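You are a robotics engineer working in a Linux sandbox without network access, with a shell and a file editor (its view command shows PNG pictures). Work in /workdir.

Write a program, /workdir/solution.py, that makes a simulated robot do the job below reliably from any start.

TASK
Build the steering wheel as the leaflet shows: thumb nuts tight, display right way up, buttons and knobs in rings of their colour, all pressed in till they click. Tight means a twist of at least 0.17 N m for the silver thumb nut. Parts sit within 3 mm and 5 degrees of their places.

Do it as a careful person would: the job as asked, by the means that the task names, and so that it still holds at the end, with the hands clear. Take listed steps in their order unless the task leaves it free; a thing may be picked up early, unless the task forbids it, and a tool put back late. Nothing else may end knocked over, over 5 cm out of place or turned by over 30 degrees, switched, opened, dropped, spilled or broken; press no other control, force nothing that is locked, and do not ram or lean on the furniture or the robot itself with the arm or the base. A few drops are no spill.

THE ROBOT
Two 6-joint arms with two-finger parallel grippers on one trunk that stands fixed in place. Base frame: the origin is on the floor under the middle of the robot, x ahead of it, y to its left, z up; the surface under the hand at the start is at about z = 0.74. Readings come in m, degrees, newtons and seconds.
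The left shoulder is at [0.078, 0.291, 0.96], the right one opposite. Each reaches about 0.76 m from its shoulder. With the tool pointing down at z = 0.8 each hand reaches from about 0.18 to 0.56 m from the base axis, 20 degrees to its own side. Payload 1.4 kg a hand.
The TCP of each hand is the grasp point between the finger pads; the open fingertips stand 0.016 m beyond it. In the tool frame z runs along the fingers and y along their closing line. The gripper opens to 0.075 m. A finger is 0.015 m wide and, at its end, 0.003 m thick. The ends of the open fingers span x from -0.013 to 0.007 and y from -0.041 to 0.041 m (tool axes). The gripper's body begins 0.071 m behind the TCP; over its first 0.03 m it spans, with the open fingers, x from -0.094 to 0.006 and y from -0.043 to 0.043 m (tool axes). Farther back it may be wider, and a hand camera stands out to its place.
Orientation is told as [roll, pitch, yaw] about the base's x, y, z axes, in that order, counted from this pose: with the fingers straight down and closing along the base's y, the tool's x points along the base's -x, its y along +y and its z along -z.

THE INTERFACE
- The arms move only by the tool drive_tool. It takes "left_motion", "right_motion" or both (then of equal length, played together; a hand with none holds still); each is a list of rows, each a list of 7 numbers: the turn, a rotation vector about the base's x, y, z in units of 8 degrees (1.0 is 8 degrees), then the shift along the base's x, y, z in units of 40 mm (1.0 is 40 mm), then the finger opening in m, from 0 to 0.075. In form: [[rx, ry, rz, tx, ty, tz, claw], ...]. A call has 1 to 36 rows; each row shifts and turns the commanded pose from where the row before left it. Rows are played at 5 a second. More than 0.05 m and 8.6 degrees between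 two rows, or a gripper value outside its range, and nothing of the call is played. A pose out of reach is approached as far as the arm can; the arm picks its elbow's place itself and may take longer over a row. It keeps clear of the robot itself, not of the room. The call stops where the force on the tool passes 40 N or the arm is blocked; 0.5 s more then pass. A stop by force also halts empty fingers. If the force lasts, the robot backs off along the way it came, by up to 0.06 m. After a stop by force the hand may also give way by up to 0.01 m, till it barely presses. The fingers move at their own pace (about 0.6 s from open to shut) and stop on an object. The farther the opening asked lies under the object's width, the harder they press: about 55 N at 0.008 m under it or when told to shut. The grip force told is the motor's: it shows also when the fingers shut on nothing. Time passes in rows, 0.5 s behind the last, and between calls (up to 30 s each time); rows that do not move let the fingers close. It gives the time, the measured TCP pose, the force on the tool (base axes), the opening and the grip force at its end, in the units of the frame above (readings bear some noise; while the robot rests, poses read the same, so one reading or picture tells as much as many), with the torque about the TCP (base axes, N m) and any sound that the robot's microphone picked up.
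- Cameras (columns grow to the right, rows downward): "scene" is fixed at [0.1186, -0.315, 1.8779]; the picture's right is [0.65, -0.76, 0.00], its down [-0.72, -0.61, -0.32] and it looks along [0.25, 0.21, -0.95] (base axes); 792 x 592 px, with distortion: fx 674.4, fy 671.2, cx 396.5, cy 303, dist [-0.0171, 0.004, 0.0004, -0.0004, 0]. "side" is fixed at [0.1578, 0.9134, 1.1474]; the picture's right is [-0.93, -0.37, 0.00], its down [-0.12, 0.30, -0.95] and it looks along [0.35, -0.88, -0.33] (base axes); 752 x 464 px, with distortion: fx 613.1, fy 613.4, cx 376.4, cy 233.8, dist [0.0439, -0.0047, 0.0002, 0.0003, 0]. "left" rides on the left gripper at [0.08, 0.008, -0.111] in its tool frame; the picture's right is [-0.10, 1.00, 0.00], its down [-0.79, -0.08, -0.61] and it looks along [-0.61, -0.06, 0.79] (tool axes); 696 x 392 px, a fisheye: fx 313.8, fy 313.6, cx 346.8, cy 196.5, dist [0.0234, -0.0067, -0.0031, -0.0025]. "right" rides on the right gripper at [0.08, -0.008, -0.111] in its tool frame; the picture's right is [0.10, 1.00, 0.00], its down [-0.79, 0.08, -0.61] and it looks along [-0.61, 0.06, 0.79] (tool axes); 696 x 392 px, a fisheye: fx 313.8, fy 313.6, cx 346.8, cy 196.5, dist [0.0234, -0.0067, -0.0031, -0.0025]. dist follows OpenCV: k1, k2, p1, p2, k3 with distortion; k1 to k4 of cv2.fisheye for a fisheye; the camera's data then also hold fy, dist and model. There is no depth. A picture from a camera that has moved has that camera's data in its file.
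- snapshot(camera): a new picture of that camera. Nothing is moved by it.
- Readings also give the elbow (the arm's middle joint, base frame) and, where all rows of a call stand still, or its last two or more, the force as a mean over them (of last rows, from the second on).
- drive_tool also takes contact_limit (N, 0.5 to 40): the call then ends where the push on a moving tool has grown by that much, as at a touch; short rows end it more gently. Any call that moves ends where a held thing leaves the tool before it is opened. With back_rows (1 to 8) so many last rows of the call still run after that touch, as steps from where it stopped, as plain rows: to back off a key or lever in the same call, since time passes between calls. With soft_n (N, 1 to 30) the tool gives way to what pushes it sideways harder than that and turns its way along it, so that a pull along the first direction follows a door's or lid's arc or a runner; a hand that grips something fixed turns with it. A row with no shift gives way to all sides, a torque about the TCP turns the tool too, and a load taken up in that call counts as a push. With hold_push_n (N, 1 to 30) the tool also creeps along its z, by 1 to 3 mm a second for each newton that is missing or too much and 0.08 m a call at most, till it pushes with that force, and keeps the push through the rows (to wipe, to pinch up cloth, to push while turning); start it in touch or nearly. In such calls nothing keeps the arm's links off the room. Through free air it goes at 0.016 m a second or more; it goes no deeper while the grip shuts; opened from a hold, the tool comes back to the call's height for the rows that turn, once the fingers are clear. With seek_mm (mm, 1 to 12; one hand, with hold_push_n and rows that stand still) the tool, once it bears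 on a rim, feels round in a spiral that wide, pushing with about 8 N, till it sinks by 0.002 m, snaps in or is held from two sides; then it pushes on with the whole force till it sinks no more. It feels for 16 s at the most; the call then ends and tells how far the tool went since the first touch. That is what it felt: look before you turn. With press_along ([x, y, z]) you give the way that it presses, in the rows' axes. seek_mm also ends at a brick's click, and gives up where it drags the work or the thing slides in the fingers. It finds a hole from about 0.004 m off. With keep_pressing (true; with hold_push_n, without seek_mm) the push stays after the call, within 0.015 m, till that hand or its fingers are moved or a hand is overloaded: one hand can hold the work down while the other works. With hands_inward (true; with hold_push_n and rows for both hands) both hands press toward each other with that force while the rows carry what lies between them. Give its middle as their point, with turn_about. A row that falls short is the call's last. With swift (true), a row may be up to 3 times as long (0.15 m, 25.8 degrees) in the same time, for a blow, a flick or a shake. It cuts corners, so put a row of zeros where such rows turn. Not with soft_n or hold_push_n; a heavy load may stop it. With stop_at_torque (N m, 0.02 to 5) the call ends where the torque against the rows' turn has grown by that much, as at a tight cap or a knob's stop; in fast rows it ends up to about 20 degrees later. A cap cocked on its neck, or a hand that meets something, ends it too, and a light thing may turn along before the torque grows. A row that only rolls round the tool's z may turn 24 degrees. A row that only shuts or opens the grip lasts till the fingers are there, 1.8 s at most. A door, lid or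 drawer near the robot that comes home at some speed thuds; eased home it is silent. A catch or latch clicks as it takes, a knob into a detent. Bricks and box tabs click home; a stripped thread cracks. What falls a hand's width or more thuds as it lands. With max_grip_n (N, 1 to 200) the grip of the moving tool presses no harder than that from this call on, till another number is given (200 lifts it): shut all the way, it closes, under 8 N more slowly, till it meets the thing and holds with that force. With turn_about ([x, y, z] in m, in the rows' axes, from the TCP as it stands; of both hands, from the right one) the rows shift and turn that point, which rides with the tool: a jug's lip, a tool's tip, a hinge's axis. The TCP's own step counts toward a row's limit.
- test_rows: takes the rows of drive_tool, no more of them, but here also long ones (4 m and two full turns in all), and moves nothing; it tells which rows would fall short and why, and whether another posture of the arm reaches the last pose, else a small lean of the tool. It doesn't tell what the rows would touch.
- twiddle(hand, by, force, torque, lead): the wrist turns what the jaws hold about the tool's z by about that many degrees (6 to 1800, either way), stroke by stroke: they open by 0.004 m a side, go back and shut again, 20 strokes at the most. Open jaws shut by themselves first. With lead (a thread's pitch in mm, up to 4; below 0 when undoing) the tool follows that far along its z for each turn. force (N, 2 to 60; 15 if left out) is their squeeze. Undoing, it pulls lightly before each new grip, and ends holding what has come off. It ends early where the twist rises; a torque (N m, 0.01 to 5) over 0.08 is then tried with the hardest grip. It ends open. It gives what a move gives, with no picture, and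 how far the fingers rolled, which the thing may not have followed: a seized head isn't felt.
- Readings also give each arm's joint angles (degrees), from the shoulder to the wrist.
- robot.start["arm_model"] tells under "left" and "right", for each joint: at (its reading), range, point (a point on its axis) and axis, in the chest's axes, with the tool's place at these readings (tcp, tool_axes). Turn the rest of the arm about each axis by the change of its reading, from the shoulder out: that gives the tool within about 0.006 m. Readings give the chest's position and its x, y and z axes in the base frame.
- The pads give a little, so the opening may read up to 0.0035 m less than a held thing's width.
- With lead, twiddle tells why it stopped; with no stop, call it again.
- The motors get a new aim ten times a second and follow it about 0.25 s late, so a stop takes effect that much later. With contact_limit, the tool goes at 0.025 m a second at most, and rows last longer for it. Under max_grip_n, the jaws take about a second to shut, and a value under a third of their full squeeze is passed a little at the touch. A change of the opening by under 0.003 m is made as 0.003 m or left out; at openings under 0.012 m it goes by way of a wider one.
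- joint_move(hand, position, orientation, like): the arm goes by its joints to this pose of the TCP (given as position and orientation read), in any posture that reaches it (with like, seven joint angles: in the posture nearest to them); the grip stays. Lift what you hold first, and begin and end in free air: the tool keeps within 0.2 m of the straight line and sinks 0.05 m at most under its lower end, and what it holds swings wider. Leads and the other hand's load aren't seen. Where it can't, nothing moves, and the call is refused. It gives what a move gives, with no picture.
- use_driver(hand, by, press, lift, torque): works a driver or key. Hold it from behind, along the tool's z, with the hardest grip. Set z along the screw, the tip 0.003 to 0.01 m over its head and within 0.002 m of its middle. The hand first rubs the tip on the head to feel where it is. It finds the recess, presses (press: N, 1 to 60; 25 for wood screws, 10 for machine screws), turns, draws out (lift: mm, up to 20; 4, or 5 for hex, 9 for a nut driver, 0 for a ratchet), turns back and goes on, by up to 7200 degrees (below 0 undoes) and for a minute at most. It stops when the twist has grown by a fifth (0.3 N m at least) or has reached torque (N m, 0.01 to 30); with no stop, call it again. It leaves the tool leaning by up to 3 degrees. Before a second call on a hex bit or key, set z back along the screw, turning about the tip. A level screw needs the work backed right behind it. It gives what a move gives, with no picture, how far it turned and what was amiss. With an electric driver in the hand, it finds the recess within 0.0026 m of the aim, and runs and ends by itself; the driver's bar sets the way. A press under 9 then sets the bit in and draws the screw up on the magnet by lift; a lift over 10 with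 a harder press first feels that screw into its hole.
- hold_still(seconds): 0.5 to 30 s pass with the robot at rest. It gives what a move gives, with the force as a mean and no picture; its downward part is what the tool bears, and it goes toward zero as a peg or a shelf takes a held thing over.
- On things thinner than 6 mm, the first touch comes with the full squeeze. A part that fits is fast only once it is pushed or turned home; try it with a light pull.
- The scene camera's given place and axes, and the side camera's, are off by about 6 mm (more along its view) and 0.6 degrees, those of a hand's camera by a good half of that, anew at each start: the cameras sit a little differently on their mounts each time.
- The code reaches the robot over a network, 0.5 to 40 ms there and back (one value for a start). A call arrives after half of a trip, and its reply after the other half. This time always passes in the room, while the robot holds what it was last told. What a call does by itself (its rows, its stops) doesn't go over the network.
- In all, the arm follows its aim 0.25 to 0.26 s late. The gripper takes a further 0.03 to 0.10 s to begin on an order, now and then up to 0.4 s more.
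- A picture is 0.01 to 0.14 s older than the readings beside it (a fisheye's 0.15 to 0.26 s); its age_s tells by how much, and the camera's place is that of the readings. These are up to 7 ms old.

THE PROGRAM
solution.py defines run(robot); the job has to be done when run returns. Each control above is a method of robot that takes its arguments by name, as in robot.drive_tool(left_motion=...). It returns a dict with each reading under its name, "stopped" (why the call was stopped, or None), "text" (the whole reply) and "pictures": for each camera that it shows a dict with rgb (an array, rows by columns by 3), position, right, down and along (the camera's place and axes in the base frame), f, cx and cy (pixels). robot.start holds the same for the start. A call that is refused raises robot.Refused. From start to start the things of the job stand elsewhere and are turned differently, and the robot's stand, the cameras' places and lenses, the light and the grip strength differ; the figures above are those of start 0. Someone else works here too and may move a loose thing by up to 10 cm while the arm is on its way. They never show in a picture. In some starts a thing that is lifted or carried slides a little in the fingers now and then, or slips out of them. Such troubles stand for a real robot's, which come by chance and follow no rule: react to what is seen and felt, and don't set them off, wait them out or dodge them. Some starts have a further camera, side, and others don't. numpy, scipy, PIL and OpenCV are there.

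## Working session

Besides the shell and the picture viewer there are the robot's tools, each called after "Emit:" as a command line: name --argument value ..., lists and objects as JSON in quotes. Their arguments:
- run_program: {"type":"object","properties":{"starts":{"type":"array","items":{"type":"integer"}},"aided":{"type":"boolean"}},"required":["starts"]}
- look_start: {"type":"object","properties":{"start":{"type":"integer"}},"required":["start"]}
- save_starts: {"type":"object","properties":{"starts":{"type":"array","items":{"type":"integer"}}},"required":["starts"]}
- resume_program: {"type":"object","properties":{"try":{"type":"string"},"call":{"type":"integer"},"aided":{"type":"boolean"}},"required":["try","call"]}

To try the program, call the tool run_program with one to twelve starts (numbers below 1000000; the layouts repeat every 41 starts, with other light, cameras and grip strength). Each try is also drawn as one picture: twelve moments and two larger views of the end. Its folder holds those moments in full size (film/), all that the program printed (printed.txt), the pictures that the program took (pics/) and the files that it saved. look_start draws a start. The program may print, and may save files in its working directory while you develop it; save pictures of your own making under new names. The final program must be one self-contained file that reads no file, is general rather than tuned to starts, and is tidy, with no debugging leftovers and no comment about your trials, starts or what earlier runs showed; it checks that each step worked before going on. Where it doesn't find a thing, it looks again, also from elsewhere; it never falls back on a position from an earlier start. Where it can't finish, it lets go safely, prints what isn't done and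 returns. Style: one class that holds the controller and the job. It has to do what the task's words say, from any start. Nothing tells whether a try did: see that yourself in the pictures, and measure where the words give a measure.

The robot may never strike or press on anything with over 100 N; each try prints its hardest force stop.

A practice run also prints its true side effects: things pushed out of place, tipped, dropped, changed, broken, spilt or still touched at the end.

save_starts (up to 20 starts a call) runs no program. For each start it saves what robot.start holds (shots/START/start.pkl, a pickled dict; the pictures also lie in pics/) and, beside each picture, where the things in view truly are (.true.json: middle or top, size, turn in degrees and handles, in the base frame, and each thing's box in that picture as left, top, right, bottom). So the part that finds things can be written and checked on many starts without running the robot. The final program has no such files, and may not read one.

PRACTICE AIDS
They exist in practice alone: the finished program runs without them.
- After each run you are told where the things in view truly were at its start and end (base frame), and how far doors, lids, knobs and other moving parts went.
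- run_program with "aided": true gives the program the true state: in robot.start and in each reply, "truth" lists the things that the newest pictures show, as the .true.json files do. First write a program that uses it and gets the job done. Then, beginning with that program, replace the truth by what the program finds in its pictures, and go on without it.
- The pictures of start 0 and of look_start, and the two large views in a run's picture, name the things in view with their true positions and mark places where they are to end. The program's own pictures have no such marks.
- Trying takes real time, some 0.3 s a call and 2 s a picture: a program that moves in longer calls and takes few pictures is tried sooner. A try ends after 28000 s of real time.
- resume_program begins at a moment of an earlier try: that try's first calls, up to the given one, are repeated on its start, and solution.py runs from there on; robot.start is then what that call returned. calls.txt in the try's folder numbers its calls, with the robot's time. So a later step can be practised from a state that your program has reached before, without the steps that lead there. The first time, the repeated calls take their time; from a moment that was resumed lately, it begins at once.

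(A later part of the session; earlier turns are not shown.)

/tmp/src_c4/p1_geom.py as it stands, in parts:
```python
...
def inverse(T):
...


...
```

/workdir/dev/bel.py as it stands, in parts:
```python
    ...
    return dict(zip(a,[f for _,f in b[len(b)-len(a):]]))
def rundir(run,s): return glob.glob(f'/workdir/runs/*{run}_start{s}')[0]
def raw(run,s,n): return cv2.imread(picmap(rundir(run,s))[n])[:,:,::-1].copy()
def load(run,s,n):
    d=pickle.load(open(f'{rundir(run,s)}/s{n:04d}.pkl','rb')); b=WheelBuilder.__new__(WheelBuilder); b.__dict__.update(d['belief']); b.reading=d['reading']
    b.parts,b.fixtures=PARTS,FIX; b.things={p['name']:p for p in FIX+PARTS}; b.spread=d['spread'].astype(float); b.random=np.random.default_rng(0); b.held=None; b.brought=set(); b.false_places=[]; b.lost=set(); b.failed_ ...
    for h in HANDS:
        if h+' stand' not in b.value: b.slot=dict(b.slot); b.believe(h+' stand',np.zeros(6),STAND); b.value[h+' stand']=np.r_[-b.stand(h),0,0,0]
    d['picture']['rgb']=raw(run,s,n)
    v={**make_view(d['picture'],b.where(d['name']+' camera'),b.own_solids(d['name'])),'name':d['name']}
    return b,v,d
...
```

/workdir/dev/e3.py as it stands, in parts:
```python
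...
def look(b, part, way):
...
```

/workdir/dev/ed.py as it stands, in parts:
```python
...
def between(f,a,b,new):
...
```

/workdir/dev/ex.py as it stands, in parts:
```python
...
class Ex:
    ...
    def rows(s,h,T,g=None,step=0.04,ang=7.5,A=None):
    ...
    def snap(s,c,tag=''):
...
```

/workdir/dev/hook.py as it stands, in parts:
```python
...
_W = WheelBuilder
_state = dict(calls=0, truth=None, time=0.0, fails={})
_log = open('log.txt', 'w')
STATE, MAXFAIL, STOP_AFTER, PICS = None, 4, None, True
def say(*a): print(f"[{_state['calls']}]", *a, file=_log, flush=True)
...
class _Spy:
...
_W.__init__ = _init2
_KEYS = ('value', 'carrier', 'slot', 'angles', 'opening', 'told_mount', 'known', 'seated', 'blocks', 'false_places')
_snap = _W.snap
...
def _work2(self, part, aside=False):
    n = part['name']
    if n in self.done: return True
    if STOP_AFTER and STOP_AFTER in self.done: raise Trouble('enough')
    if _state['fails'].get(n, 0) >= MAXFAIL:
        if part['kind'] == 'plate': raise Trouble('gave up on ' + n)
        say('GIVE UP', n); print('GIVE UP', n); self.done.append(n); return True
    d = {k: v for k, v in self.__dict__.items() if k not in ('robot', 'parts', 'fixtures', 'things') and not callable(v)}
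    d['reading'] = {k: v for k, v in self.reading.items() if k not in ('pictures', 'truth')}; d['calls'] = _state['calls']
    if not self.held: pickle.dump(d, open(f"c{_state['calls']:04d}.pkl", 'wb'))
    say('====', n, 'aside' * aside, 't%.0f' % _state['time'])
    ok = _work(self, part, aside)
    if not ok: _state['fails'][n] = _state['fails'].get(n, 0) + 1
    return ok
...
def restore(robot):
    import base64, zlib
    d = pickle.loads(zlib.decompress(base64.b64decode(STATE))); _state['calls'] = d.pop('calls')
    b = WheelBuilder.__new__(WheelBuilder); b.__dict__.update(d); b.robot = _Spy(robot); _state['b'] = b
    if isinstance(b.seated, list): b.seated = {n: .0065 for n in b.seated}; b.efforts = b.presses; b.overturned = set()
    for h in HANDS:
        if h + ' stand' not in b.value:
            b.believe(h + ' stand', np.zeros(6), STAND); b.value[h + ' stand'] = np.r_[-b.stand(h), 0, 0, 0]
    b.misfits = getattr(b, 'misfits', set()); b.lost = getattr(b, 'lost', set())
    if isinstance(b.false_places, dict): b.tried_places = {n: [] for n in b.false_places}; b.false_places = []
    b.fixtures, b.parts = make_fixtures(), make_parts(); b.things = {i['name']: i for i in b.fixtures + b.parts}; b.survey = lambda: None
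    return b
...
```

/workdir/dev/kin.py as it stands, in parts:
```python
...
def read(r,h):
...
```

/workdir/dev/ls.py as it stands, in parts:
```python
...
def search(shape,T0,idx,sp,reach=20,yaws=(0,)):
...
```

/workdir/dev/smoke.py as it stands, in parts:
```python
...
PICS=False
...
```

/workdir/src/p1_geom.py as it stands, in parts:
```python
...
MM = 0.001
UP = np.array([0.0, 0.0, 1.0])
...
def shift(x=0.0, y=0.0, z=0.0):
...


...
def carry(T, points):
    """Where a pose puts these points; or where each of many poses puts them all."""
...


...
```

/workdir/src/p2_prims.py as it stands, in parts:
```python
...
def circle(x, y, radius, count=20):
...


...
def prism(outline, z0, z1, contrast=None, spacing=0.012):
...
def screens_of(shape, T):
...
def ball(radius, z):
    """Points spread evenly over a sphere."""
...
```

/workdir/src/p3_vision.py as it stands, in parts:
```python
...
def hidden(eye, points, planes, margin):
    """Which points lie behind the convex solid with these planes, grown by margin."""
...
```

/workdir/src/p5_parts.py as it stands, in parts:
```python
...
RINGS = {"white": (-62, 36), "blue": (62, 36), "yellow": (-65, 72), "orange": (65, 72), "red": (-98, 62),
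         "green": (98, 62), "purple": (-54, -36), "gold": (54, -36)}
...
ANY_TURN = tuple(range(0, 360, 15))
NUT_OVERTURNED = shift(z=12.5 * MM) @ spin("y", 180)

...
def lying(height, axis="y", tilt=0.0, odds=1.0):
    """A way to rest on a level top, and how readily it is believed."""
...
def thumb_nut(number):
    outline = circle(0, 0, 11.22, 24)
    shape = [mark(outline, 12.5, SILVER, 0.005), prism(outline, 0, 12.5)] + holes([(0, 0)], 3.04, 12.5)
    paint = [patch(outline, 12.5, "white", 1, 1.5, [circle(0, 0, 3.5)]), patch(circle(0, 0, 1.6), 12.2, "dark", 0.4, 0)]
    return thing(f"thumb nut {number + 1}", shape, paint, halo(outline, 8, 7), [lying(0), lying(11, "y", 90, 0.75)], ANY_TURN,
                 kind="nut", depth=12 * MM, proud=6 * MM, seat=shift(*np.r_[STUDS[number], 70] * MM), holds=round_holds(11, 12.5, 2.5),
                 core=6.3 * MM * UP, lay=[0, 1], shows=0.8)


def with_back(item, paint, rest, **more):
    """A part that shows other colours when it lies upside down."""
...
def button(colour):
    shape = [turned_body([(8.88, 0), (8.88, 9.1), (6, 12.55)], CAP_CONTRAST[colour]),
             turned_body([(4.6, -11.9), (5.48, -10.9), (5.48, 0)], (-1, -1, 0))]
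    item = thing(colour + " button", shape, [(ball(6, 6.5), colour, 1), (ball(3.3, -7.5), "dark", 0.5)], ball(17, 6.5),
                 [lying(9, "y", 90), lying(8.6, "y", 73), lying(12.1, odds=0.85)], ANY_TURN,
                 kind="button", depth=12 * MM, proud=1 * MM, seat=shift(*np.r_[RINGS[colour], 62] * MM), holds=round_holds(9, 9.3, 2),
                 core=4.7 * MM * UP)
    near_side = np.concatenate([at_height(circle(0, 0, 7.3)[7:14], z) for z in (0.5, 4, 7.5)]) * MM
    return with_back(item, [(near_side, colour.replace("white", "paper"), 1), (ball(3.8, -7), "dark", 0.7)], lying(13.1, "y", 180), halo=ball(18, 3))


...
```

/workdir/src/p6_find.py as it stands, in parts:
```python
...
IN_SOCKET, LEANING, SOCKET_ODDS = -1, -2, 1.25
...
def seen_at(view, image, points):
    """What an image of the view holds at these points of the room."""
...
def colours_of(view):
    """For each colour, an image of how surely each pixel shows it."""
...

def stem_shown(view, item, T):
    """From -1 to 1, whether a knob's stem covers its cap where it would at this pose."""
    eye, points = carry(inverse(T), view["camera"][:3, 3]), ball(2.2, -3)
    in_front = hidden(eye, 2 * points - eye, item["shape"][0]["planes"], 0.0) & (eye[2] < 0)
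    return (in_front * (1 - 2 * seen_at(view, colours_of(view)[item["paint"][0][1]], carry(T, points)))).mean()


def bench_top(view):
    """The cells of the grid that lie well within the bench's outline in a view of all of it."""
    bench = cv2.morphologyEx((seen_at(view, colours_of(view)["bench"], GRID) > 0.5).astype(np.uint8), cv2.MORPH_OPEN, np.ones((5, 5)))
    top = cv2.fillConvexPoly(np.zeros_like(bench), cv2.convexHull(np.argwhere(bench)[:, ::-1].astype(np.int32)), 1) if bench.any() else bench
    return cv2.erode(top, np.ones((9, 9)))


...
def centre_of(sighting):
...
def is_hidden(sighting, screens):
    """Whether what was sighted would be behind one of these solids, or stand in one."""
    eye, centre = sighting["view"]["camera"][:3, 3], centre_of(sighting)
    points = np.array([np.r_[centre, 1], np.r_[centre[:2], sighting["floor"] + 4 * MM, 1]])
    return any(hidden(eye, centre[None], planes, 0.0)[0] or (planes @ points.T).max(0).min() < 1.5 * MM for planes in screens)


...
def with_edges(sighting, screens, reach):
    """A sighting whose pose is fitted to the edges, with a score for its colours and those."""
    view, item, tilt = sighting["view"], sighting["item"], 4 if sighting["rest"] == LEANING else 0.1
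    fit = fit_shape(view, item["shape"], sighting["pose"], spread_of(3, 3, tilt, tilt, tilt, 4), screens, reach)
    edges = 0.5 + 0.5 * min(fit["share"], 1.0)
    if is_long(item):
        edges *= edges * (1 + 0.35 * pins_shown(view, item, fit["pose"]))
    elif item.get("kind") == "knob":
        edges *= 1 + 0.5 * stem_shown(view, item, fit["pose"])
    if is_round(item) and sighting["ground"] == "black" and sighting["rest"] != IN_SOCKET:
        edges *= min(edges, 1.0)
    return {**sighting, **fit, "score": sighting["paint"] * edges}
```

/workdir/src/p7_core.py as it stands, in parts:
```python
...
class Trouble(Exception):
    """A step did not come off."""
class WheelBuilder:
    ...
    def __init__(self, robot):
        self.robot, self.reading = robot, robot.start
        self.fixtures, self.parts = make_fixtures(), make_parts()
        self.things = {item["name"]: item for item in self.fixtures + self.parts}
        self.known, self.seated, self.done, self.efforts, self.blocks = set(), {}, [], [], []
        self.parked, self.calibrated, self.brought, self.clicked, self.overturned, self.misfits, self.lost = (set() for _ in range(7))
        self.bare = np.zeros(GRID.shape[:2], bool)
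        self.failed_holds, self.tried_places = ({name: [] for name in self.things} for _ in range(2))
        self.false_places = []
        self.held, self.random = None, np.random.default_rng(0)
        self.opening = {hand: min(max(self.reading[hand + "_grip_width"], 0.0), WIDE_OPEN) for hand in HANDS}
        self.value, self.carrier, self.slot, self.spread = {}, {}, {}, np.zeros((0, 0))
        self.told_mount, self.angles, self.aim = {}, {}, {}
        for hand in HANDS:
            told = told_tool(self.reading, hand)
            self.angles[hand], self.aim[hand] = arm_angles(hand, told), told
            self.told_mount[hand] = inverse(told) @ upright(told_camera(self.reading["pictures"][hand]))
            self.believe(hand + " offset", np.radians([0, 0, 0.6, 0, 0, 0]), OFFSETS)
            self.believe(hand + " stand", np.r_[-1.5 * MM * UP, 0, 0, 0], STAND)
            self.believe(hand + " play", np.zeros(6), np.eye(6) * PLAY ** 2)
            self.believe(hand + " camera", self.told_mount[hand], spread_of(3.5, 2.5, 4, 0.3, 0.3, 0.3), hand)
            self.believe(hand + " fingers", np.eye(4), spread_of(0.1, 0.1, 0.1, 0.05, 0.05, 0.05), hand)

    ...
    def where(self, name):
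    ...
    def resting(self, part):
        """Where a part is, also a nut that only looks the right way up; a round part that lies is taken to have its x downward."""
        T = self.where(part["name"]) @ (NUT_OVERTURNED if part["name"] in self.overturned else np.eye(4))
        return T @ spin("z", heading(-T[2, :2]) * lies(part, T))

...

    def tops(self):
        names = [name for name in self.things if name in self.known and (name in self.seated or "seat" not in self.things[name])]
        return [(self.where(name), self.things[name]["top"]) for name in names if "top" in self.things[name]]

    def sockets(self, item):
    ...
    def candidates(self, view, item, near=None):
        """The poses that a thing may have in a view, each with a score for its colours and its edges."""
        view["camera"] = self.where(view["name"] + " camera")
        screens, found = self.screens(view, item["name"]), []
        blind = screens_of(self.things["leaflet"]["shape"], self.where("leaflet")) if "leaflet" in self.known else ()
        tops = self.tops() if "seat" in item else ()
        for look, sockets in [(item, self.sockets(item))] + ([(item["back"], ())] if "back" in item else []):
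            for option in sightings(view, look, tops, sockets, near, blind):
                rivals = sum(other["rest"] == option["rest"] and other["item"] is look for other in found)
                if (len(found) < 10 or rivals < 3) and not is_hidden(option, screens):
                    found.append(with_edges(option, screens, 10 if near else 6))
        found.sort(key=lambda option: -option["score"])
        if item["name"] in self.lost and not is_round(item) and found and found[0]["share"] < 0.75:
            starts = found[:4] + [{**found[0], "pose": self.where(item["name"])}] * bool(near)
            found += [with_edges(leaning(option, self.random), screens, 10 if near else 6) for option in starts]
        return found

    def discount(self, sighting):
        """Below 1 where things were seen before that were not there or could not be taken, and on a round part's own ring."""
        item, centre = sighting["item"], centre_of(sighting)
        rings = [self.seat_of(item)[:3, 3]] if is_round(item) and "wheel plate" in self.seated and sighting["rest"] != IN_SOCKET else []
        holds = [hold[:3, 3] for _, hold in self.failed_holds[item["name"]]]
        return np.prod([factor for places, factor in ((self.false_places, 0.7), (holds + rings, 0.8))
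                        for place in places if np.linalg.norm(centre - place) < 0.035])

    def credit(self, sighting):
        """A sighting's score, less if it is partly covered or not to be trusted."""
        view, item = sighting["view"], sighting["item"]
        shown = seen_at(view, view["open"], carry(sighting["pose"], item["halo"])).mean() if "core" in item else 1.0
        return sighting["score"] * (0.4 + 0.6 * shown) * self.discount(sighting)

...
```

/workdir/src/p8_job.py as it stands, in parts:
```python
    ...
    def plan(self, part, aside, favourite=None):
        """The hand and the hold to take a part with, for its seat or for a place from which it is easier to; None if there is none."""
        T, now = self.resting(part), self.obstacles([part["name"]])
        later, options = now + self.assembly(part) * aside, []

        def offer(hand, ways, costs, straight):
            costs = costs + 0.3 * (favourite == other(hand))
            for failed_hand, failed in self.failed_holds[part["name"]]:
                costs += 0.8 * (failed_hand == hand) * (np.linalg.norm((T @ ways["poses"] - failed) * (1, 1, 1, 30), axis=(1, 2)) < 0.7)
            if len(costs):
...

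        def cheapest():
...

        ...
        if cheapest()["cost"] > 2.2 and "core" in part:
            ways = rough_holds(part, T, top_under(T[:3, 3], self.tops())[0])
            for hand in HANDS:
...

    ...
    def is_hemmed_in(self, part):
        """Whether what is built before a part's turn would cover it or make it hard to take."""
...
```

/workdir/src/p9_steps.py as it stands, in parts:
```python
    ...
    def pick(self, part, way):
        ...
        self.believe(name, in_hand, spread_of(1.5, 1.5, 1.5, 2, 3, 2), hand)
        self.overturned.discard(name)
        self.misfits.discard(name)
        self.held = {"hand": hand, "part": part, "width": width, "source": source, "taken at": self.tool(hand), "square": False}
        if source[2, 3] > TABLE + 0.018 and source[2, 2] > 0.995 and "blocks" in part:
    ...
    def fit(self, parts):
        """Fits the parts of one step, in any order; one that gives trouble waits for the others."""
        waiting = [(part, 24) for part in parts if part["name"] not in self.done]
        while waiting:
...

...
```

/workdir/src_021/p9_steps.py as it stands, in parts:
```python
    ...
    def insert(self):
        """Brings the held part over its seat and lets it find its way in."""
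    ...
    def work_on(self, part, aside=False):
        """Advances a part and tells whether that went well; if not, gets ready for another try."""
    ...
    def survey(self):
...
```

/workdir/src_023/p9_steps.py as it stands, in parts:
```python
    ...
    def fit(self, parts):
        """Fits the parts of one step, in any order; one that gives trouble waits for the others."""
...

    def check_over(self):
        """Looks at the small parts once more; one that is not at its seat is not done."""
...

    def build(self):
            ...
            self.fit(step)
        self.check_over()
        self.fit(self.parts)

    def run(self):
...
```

```bash
cd /workdir; for d in runs/0[01]* runs/02[0-68]* runs/030* runs/031*; do rm -f $d/o*.jpg $d/s*.pkl $d/c*.pkl $d/film.png; done; find runs -size +3M -type f | wc -l; du -sh runs dev shots v . ; rm -rf src_032 src_old6 src_old7 src_021 src_023; cp -r src src_033
cat > /tmp/e7.py <<'EOF'
import sys; sys.path.insert(0,'dev'); from ed import *
# a nut that is upside down on its stud is lifted off like an upright one
sub(P7,'''        """Where a part is, also a nut that only looks the right way up; a round part that lies is taken to have its x downward."""
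        T = self.where(part["name"]) @ (NUT_OVERTURNED if part["name"] in self.overturned else np.eye(4))''',
'''        """Where a part is, also a loose nut that only looks the right way up; a round part that lies is taken to have its x downward."""
        T = self.where(part["name"]) @ (NUT_OVERTURNED if part["name"] in self.overturned - self.misfits else np.eye(4))''')
sub(P9,'''        self.overturned.discard(name)
        self.misfits.discard(name)
''','''        self.overturned -= {name} - self.misfits
        self.misfits.discard(name)
''')
sub(P6,'''    """Whether what was sighted would be behind one of these solids, or stand in one."""
''','''    """Whether what was sighted would be behind one of these solids, or stand in one as only a nut on its stud does."""
    if sighting["rest"] == IN_SOCKET and sighting["item"]["kind"] == "nut":
        return False
''')
# lost parts may lie on loose plates; rings look like nuts and overturned buttons
sub(P7,'''    def tops(self):
        names = [name for name in self.things if name in self.known and (name in self.seated or "seat" not in self.things[name])]
        return [(self.where(name), self.things[name]["top"]) for name in names if "top" in self.things[name]]
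''','''    def tops(self, part):
        """The level tops that a part may lie on: those of loose plates only if it has gone astray."""
        names = [name for name in sorted(self.known - {part["name"]})
                 if name in self.seated or "seat" not in self.things[name] or part["name"] in self.lost]
        return [(self.where(name), self.things[name]["top"]) for name in names if "top" in self.things[name] and self.where(name)[2, 2] > 0.99]

    def decoys(self, look):
        """Solids on which something else looks like this: the leaflet's pictures, and rings like a nut or an overturned button."""
        shapes = {"leaflet": self.things["leaflet"]["shape"], "wheel plate": RING_DISCS * look.get("like_a_ring", False)}
        return [planes for name in sorted(self.known & set(shapes)) for planes in screens_of(shapes[name], self.where(name))]
''')
sub(P7,'''        blind = screens_of(self.things["leaflet"]["shape"], self.where("leaflet")) if "leaflet" in self.known else ()
        tops = self.tops() if "seat" in item else ()
''','''        tops = self.tops(item) if "seat" in item else ()
''')
sub(P7,'sockets, near, blind):','sockets, near, self.decoys(look)):')
s=open('/workdir/'+P8).read().replace('self.tops()','self.tops(part)'); open('/workdir/'+P8,'w').write(s)
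sub(P5,'NUT_OVERTURNED = ','RING_DISCS = [prism(circle(x, y, 8, 8), 3, 4) for x, y in RINGS.values()]\nNUT_OVERTURNED = ')
sub(P5,'lay=[0, 1], shows=0.8)','lay=[0, 1], shows=0.8, like_a_ring=True)')
sub(P5,'''    return with_back(item, [(near_side, colour.replace("white", "paper"), 1), (ball(3.8, -7), "dark", 0.7)], lying(13.1, "y", 180), halo=ball(18, 3))''',
'''    paint = [(near_side, colour.replace("white", "paper"), 1), (ball(3.8, -7), "dark", 0.7)]
    return with_back(item, paint, lying(13.1, "y", 180), halo=ball(18, 3), like_a_ring=True)''')
between(P7,'    def discount(self','    def credit(','''    def discount(self, sighting):
        """Below 1 where things were seen before that were not there, or could not be taken."""
        holds = [hold[:3, 3] for _, hold in self.failed_holds[sighting["item"]["name"]]]
        return np.prod([factor for places, factor in ((self.false_places, 0.7), (holds, 0.8))
                        for place in places if np.linalg.norm(centre_of(sighting) - place) < 0.035])

''')
between(P6,'def stem_shown','def bench_top','''def stem_shown(view, item, T, ground):
    """From -1 to 1, whether a knob's stem shows where it would at this pose: before its cap, or dark on a light ground."""
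    eye, points, cap = carry(inverse(T), view["camera"][:3, 3]), ball(2.2, 0) * (1, 1, 1.4) - 4 * MM * UP, item["shape"][0]["planes"]
    colour, dark = (seen_at(view, colours_of(view)[name], carry(T, points)) for name in (item["paint"][0][1], "dark"))
    signs = np.where(hidden(eye, 2 * points - eye, cap, 0.0), 1 - 2 * colour, (dark - 0.4) * (ground in ("bench", "wood")))
    return (signs * ~hidden(eye, points, cap, 0.0)).mean()


''')
sub(P6,'stem_shown(view, item, fit["pose"])','stem_shown(view, item, fit["pose"], sighting["ground"])')
# one allowance of tries for each part
sub(P7,'        self.false_places = []\n','        self.false_places, self.patience = [], {part["name"]: 20 for part in self.parts}\n')
between(P9,'        waiting = [(part, 24)','    def check_over','''        waiting = [part for part in parts if part["name"] not in self.done]
        while waiting:
            part = waiting.pop(0)
            name, went_well = part["name"], self.work_on(part)
            self.patience[name] -= 1 if went_well else 2
            if name not in self.done and self.patience[name] > 0:
                waiting.insert(0 if went_well else len(waiting), part)
            elif name not in self.done and part["kind"] == "plate":
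                raise Trouble(f"the {name} could not be fitted")
            elif name not in self.done and name not in self.seated:
                self.known.discard(name)

''')
sub(P9,'''        self.check_over()
        self.fit(self.parts)''','''        self.check_over()
        self.patience = {name: max(left, 6) for name, left in self.patience.items()}
        self.fit(self.parts)''')
sub(HOOK,"b.lost = getattr(b, 'lost', set())","b.lost = getattr(b, 'lost', set()); b.patience = getattr(b, 'patience', {n: 20 for n in b.failed_holds})")
sub(HOOK,"print('GIVE UP', n); self.done.append(n);","print('GIVE UP', n); self.done.append(n); self.known -= {n} - set(self.seated);")
sub(HOOK,"    if STOP_AFTER and STOP_AFTER in self.done: raise Trouble('enough')","    if STOP_AFTER and STOP_AFTER in self.done or _state['calls'] > MAXCALLS: raise Trouble('enough')")
sub(HOOK,"STATE, MAXFAIL, STOP_AFTER, PICS = None, 4, None, True","STATE, MAXFAIL, STOP_AFTER, PICS, MAXCALLS = None, 4, None, True, 1700")
sub(HOOK,"'blocks', 'false_places')","'blocks', 'false_places', 'brought', 'lost', 'failed_holds')")
sub('dev/bel.py',"b.brought=set(); b.false_places=[]; b.lost=set(); b.failed_holds={n:[] for n in b.things}","b.brought=getattr(b,'brought',set()); b.false_places=[]; b.lost=getattr(b,'lost',set()); b.failed_holds={n:[] for n in b.things}; b.overturned=set(); b.misfits=set()")
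EOF
python /tmp/e7.py
cat > dev/probe/drop.py <<'EOF'
# practice of the recovery: the fingers open by themselves on the way to the seat
_drop = dict(names=set(), armed=False)
_ins, _getattr, _pick = _W.insert, _Spy.__getattr__, _W.pick
def _insert(b):
    name = b.held['part']['name']
    if name in _drop['names']: _drop['names'].discard(name); _drop['armed'] = True
    return _ins(b)
_W.insert = _insert
def _pick2(b, part, way):
    _pick(b, part, way)
    if part['name'] in _drop['names']: b.snap('scene'); say('REFERENCE')
_W.pick = _pick2
def _getattr2(s, name):
    f = _getattr(s, name)
    def call(**kw):
        if name != 'drive_tool' or not _drop['armed']: return f(**kw)
        _drop['armed'] = False; (key, rows), = kw.items(); rows = np.array(rows)
        way = np.cumsum(np.linalg.norm(rows[:, 3:6], axis=1)); share = _drop['rng'].uniform(.5, 1.0)
        k = max(min(int(np.searchsorted(way, share * way[-1])) - 1, len(rows) - 2), 0); rows = rows[:k + 2]
        rows[k:, 6] = min(_state['b'].held['width'] + .02, .075); say('DROP', _state['b'].held['part']['name'], '%.2f' % share)
        f(**{key: rows.tolist()}); r = f(**{key: [[0, 0, 0, 0, 0, .3, rows[-1, 6]], [0, 0, 0, 0, 0, 0, 0.0]] + [[0.] * 7] * 4})
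        r['stopped'] = 'probe'
        return r
    return call
_Spy.__getattr__ = _getattr2
_tighten = _W.tighten
def _tighten2(b, part):
    if part['name'] == 'thumb nut 3' or b.seated[part['name']] < 2 * MM: return _tighten(b, part)
    part['seat'] = shift(z=6.5 * MM) @ part['seat']
_W.tighten = _tighten2
def _build(b):
    r = _drop['rng'] = np.random.default_rng(int(abs(sum(b.robot.start['left_position']) + b.robot.start['right_position'][1]) * 1e6))
    N = [p['name'] for p in b.parts]; one = lambda L: [str(r.choice(L))]
    todo = one(N[4:6]) + list(map(str, r.permutation(one(N[7:13]) + one(N[13:15]) + N[15:])))
    say('DROPS', todo); b.survey()
    for part in b.parts:
        for _ in range(4):
            if part["name"] not in b.known or "blocks" in part or not b.is_hemmed_in(part): break
            b.work_on(part, aside=True)
    for n in N[:4] + N[6:7]: b.fit([b.things[n]])
    for n in todo: _drop['names'].add(n); b.fit([b.things[n]])
_W.build = _build
EOF
cat > dev/slips.py <<'EOF'
import re,glob,sys
for f in sorted(glob.glob(f'/workdir/runs/{sys.argv[1]}_start*/log.txt')):
    L=open(f).read().split('\n'); tag=f.split('/')[3]
    for i,l in enumerate(L):
        m=re.search(r'TROUBLE in drive the (.*) slipped',l)
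        if m:
            n=m[1]; sp=[x for x in L[i:] if re.search(f'spot . {n} ',x)][:3]
            print(tag,l.split()[0],n)
            for x in sp: print('     ',re.sub(r' +',' ',x).replace('[ ','[').replace(n,'').split('bel-true')[0][:130])
EOF
timeout 400 python dev/smoke.py 18; ls shots/18/pics; ls dev/*sc*.py; du -sh .
```

```text
1
2.3G	runs
9.8M	dev
272M	shots
56M	v
3.1M	.
The steering wheel is built.
18 robot time 1234 calls 546 cpu 50
000_left.json
000_left.png
000_left.true.json
000_right.json
000_right.png
000_right.true.json
000_scene.json
000_scene.png
000_scene.true.json
000_side.json
000_side.png
000_side.true.json
dev/sc.py
dev/sc2.py
dev/sc3.py
dev/scan.py
dev/wheelscore.py
2.6G	.
```

```bash
cd /workdir; ls; ls runs | tail -30; du -sh /workdir; wc -l src/*.py; cat dev/probe/drop.py; cat dev/hook.py
```

```text
build.py
dev
pics
runs
shots
solution.py
src
src_027
src_029
src_033
start0
v
031_start25
031_start28
031_start29
031_start30
031_start42
031_start5
032_start15
032_start18
032_start19
032_start22
032_start23
032_start25
032_start28
032_start30
032_start32
032_start34
032_start36
032_start37
033_start39
033_start46
033_start47
033_start48
033_start51
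033_start53
033_start55
033_start56
033_start58
033_start59
033_start60
033_start61
2.6G	/workdir
    82 src/p1_geom.py
    87 src/p2_prims.py
   178 src/p3_vision.py
   175 src/p4_arm.py
   383 src/p5_parts.py
   208 src/p6_find.py
   440 src/p7_core.py
   316 src/p8_job.py
   468 src/p9_steps.py
  2337 total
# practice of the recovery: the fingers open by themselves on the way to the seat
_drop = dict(names=set(), armed=False)
_ins, _getattr, _pick = _W.insert, _Spy.__getattr__, _W.pick
def _insert(b):
    name = b.held['part']['name']
    if name in _drop['names']: _drop['names'].discard(name); _drop['armed'] = True
    return _ins(b)
_W.insert = _insert
def _pick2(b, part, way):
    _pick(b, part, way)
    if part['name'] in _drop['names']: b.snap('scene'); say('REFERENCE')
_W.pick = _pick2
def _getattr2(s, name):
    f = _getattr(s, name)
    def call(**kw):
        if name != 'drive_tool' or not _drop['armed']: return f(**kw)
        _drop['armed'] = False; (key, rows), = kw.items(); rows = np.array(rows)
        way = np.cumsum(np.linalg.norm(rows[:, 3:6], axis=1)); share = _drop['rng'].uniform(.5, 1.0)
        k = max(min(int(np.searchsorted(way, share * way[-1])) - 1, len(rows) - 2), 0); rows = rows[:k + 2]
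        rows[k:, 6] = min(_state['b'].held['width'] + .02, .075); say('DROP', _state['b'].held['part']['name'], '%.2f' % share)
        f(**{key: rows.tolist()}); r = f(**{key: [[0, 0, 0, 0, 0, .3, rows[-1, 6]], [0, 0, 0, 0, 0, 0, 0.0]] + [[0.] * 7] * 4})
        r['stopped'] = 'probe'
        return r
    return call
_Spy.__getattr__ = _getattr2
_tighten = _W.tighten
def _tighten2(b, part):
    if part['name'] == 'thumb nut 3' or b.seated[part['name']] < 2 * MM: return _tighten(b, part)
    part['seat'] = shift(z=6.5 * MM) @ part['seat']
_W.tighten = _tighten2
def _build(b):
    r = _drop['rng'] = np.random.default_rng(int(abs(sum(b.robot.start['left_position']) + b.robot.start['right_position'][1]) * 1e6))
    N = [p['name'] for p in b.parts]; one = lambda L: [str(r.choice(L))]
    todo = one(N[4:6]) + list(map(str, r.permutation(one(N[7:13]) + one(N[13:15]) + N[15:])))
    say('DROPS', todo); b.survey()
    for part in b.parts:
        for _ in range(4):
            if part["name"] not in b.known or "blocks" in part or not b.is_hemmed_in(part): break
            b.work_on(part, aside=True)
    for n in N[:4] + N[6:7]: b.fit([b.things[n]])
    for n in todo: _drop['names'].add(n); b.fit([b.things[n]])
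_W.build = _build
# ---- practice hooks
import pickle, time as _time, traceback
np.set_printoptions(precision=1, suppress=True, linewidth=220)
U6 = np.array([1e3, 1e3, 1e3, 57.3, 57.3, 57.3])
_W = WheelBuilder
_state = dict(calls=0, truth=None, time=0.0, fails={})
_log = open('log.txt', 'w')
STATE, MAXFAIL, STOP_AFTER, PICS, MAXCALLS = None, 4, None, True, 1700
def say(*a): print(f"[{_state['calls']}]", *a, file=_log, flush=True)
NAMES = {'paddle bar': ('shift paddle bar', (0, -.4, 2)), 'spacer': ('wheel spacer', (0, -8, 7)), 'wheel plate': ('steering wheel plate', (0, 11, 2)), 'clamp plate': ('clamp plate', (0, -8, 4)), 'display': ('dash display', (0, 0, 4))}
for _c in BUTTONS: NAMES[_c + ' button'] = (_c + ' push button', (0, 0, .5))
for _c in KNOBS: NAMES[_c + ' knob'] = (_c + ' rotary knob', (0, 0, 3))
for _i in range(3): NAMES[f'thumb nut {_i + 1}'] = ('silver thumb nut', (0, 0, 6.3))
def show(T): return np.r_[T[:3, 3] * 1e3, heading(T[:3, 0]), math.degrees(math.acos(min(T[2, 2], 1)))]
def showtool(T): return np.r_[T[:3, 3] * 1e3, wrap(heading(T[:3, 1]) - 90), math.degrees(math.atan2(-T[2, 0], -T[2, 2])), math.degrees(math.asin(T[2, 1]))]
def true_of(b, name, T=None):
    if name not in NAMES or not _state['truth'] or name not in b.value: return ''
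    T = b.where(name) if T is None else T
    n, c = NAMES[name]; P = carry(T, np.array(c) * MM); L = [t for t in _state['truth'] if t['name'] == n]
    if not L: return ''
    t = min(L, key=lambda t: np.linalg.norm(P - t['centre']))
    return f"| true {(np.array(t['centre']) * 1e3).round().astype(int)} y{t['yaw']:.0f} t{t['tilt']} bel-true {(P - t['centre']) * 1e3} y{heading(T[:3, 0]):.0f} t{show(T)[4]:.0f}"
def _short(s):
    for a, c in (('the force on the tool changed by as much as was asked', 'TOUCH'), ("; the commanded pose now lies on the row's line, as far along as the tool got", ''), ('; the commanded pose is now the measured one', ''), ('stopped in ', ''), (' (right hand)', ''), (' (left hand)', '')): s = s.replace(a, c)
    return s
class _Spy:
    def __init__(s, robot): s._r = robot; s.start = robot.start; s.Refused = robot.Refused; _state['truth'] = robot.start.get('truth')
    def __getattr__(s, name):
        f = getattr(s._r, name)
        def call(**kw):
            try: r = f(**kw)
            finally: _state['calls'] += 1
            if r.get('truth'): _state['truth'] = r['truth']
            _state['time'] = r.get('time', _state['time'])
            extra = {k.replace('the left tool ', '').replace('the right tool ', '')[:24]: v for k, v in r.items() if 'joints allow' not in k and k not in ('taken', 'stops so far', 'text', 'pictures', 'truth', 'stopped', 'time', 'chest position', 'chest axes') and not k.startswith(('left_', 'right_', 'left joints', 'right joints', 'taken', 'stopped in'))}
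            if name == 'drive_tool':
                h = 'left' if 'left_motion' in kw else 'right'; o = {k: v for k, v in kw.items() if 'motion' not in k and k != 'press_along'}
                say(f"    d {h[0]} n{len(kw[h + '_motion'])} t{r['time']:.0f}", showtool(_state['b'].truly(h, r)).round().astype(int), 'e%.0f' % r.get(h + '_joint angles', [0] * 4)[3], o or '', 'F', np.array(r.get(h + '_mean force', r[h + '_contact_force'])), 'tz', r[h + '_torque'][2], 'w%.1f g%.0f' % (r[h + '_grip_width'] * 1e3, r[h + '_gripper_force']), 'HEARD ' + str(extra.pop('heard')) if 'heard' in extra else '', _short(r.get('stopped') or ''), extra or '')
            elif 'heard' in r: say('    HEARD in', name, r['heard'])
            return r
        return call
_init = _W.__init__
def _init2(self, robot): _state['b'] = self; _init(self, _Spy(robot))
_W.truly = lambda b, h, r: b.true_arm(h, arm_angles(h, told_tool(r, h)))[0]
_W.__init__ = _init2
_KEYS = ('value', 'carrier', 'slot', 'angles', 'opening', 'told_mount', 'known', 'seated', 'blocks', 'false_places', 'brought', 'lost', 'failed_holds')
_snap = _W.snap
def _snap2(self, camera):
    v = _snap(self, camera); v['n'] = _state['calls']
    if PICS:
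        v['draw'] = cv2.resize((255 * (v['picture']['rgb'] / 255.) ** .75).astype(np.uint8), None, fx=2, fy=2, interpolation=cv2.INTER_CUBIC)
        cv2.imwrite(f"o{v['n']:04d}.jpg", v['draw'][:, :, ::-1], [cv2.IMWRITE_JPEG_QUALITY, 80])
        pickle.dump(dict(picture={k: x for k, x in v['picture'].items() if k != 'rgb'}, name=camera, belief={k: getattr(self, k) for k in _KEYS}, spread=self.spread.astype(np.float32),
                     reading={k: x for k, x in self.reading.items() if k not in ('pictures', 'text', 'truth')}, truth=_state['truth']), open(f"s{v['n']:04d}.pkl", 'wb'))
    return v
_W.snap = _snap2
def _dots(b, view, name, shape, T, good):
    if not PICS: return
    view['camera'] = b.where(view['name'] + ' camera')
    t = edge_table(view, shape or b.things[name]['shape'], T, b.screens(view, name), 3)
    if t is not None:
        ok = (t['weights'] * np.exp(-.5 * (t['offsets'] / .8) ** 2)).sum(1) > .2
        for p, o in zip(t['pixels'], ok): cv2.circle(view['draw'], tuple(np.round(((p + .5) * 2 - .5) * 8).astype(int)), 7, ((0, 255, 0) if good else (255, 255, 0)) if o else (255, 0, 255), -1, cv2.LINE_AA, 3)
        cv2.imwrite(f"o{view['n']:04d}.jpg", view['draw'][:, :, ::-1], [cv2.IMWRITE_JPEG_QUALITY, 80])
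_observe = _W.observe
def _observe2(self, view, name, *a, **k):
    box, used = [], []; m, ac = self.measure, self.accept
    self.measure = lambda *a, **k: box.append(m(*a, **k)) or box[-1]
    self.accept = lambda f: (used.append(f), ac(f))
    try: good = _observe(self, view, name, *a, **k)
    finally: del self.measure, self.accept
    f = used[-1] if used else box[0]
    _dots(self, view, name, k.get('shape'), self.where(name), good)
    held = self.held and self.held['part']['name'] == name
    say(f"   see {view['name'][0]} {name} {'ok' if good else 'NO'}{' WIDE' if f is not box[0] else ''}", '/'.join('%.2f' % x['merit'] for x in box), f"n{f['count']}", f['step'] * U6, 'sd', np.sqrt(np.diag(f['doubt'])) * U6, true_of(self, name))
    return good
_W.observe = _observe2
_note = _W.note
def _note2(self, view, s):
    _note(self, view, s); n = s['item']['name']; _dots(self, view, n, None, self.where(n), True)
    say(f"   spot {view['name'][0]} {n} {s['score']:.2f} p{s['paint']:.2f} e{s['share']:.2f} r{s['rest']}", show(self.where(n)).round().astype(int), true_of(self, n))
_W.note = _note2
def _trace(fn, text=None, after=None):
    f = getattr(_W, fn)
    def g(self, *a, **k):
        if text: say(' ', fn, text(self, *a, **k))
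        try: r = f(self, *a, **k)
        except Trouble as e:
            if not hasattr(e, 'said'): e.said = 1; say('TROUBLE in', fn, e)
            raise
        if after: say(' ', fn, '->', after(self, r, *a, **k))
        return r
    setattr(_W, fn, g)
_trace('plan', after=lambda b, w, p, *a, **k: w and f"{w['hand']} cost {w['cost']:.2f} tool {showtool(b.resting(p) @ w['poses']).round().astype(int)} rel pitch {math.degrees(math.acos(-w['poses'][2, 2])):.0f} w{w['widths'] * 1e3:.1f} " + ('seat' if w['straight'] else 'relay' if 'lying' in w else 'ROUGH %.0f %.0f' % tuple(np.degrees(np.arcsin(w['poses'][[0, 2], 1])))))
_trace('plan_load', after=lambda b, w, a: f"sq{b.held.get('square')} w{b.held['width'] * 1e3:.1f} " + ('seat' if w is None else f"place {show(w).round().astype(int)} tool {showtool(b.load_at(w)).round().astype(int)}"))
_trace('plan_drag', after=lambda b, r, p: f"{r[0]} tool {showtool(r[1]).round().astype(int)} move {r[2] * 1e3} from {show(b.resting(p)).round().astype(int)} to {show(r[3]).round().astype(int)}")
_trace('search', lambda b, items: [i['name'] for i in items][:4], lambda b, r, items: ['missing'] + [i['name'] for i in items if i['name'] not in b.known])
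_trace('height_over_seat', after=lambda b, r: '%.1f' % (r * 1e3))
_trace('look_at_work', after=lambda b, r, h: (step_between(b.seat_of(b.held['part']), b.where(b.held['part']['name']))[:3] * 1e3, 'tilt %.1f' % show(b.where(b.held['part']['name']))[4]))
_trace('seen_at_seat', after=lambda b, r, h, p: (None if r is None else r * U6, true_of(b, p['name'], b.seat_of(p))))
_trace('plan_strokes', after=lambda b, r, p: (r[0], 'pitch %.0f' % showtool(r[1])[4], round(r[2]), round(r[3])))
for _fn in ('pick', 'locate', 'confirm', 'advance', 'approach', 'inspect', 'insert', 'seat', 'tighten', 'travel', 'drive'): _trace(_fn)
for _fn in ('recover', 'lay_down', 'release', 'press_home', 'drag', 'distrust', 'press', 'set_down', 'check_over'):
    if hasattr(_W, _fn): _trace(_fn, lambda *a, **k: '')
_work = _W.work_on
def _work2(self, part, aside=False):
    n = part['name']
    if n in self.done: return True
    if STOP_AFTER and STOP_AFTER in self.done or _state['calls'] > MAXCALLS: raise Trouble('enough')
    if _state['fails'].get(n, 0) >= MAXFAIL:
        if part['kind'] == 'plate': raise Trouble('gave up on ' + n)
        say('GIVE UP', n); print('GIVE UP', n); self.done.append(n); self.known -= {n} - set(self.seated); return True
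    d = {k: v for k, v in self.__dict__.items() if k not in ('robot', 'parts', 'fixtures', 'things') and not callable(v)}
    d['reading'] = {k: v for k, v in self.reading.items() if k not in ('pictures', 'truth')}; d['calls'] = _state['calls']
    if not self.held: pickle.dump(d, open(f"c{_state['calls']:04d}.pkl", 'wb'))
    say('====', n, 'aside' * aside, 't%.0f' % _state['time'])
    ok = _work(self, part, aside)
    if not ok: _state['fails'][n] = _state['fails'].get(n, 0) + 1
    return ok
_W.work_on = _work2
_over = _W.check_over
def _over2(self):
    gone = [n for n in self.done if _state['fails'].get(n, 0) >= MAXFAIL]; self.done = [n for n in self.done if n not in gone]; _over(self); self.done += gone
_W.check_over = _over2
_hemmed = _W.is_hemmed_in
_W.is_hemmed_in = lambda self, part: not self.seated and _hemmed(self, part)
def restore(robot):
    import base64, zlib
    d = pickle.loads(zlib.decompress(base64.b64decode(STATE))); _state['calls'] = d.pop('calls')
    b = WheelBuilder.__new__(WheelBuilder); b.__dict__.update(d); b.robot = _Spy(robot); _state['b'] = b
    if isinstance(b.seated, list): b.seated = {n: .0065 for n in b.seated}; b.efforts = b.presses; b.overturned = set()
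    for h in HANDS:
        if h + ' stand' not in b.value:
            b.believe(h + ' stand', np.zeros(6), STAND); b.value[h + ' stand'] = np.r_[-b.stand(h), 0, 0, 0]
    b.misfits = getattr(b, 'misfits', set()); b.lost = getattr(b, 'lost', set()); b.patience = getattr(b, 'patience', {n: 20 for n in b.failed_holds})
    if isinstance(b.false_places, dict): b.tried_places = {n: [] for n in b.false_places}; b.false_places = []
    b.fixtures, b.parts = make_fixtures(), make_parts(); b.things = {i['name']: i for i in b.fixtures + b.parts}; b.survey = lambda: None
    return b
def run(robot):
    try: (restore(robot) if STATE else WheelBuilder(robot)).run()
    except Exception: say(traceback.format_exc()); raise
    say('END t%.0f' % _state['time'])
```

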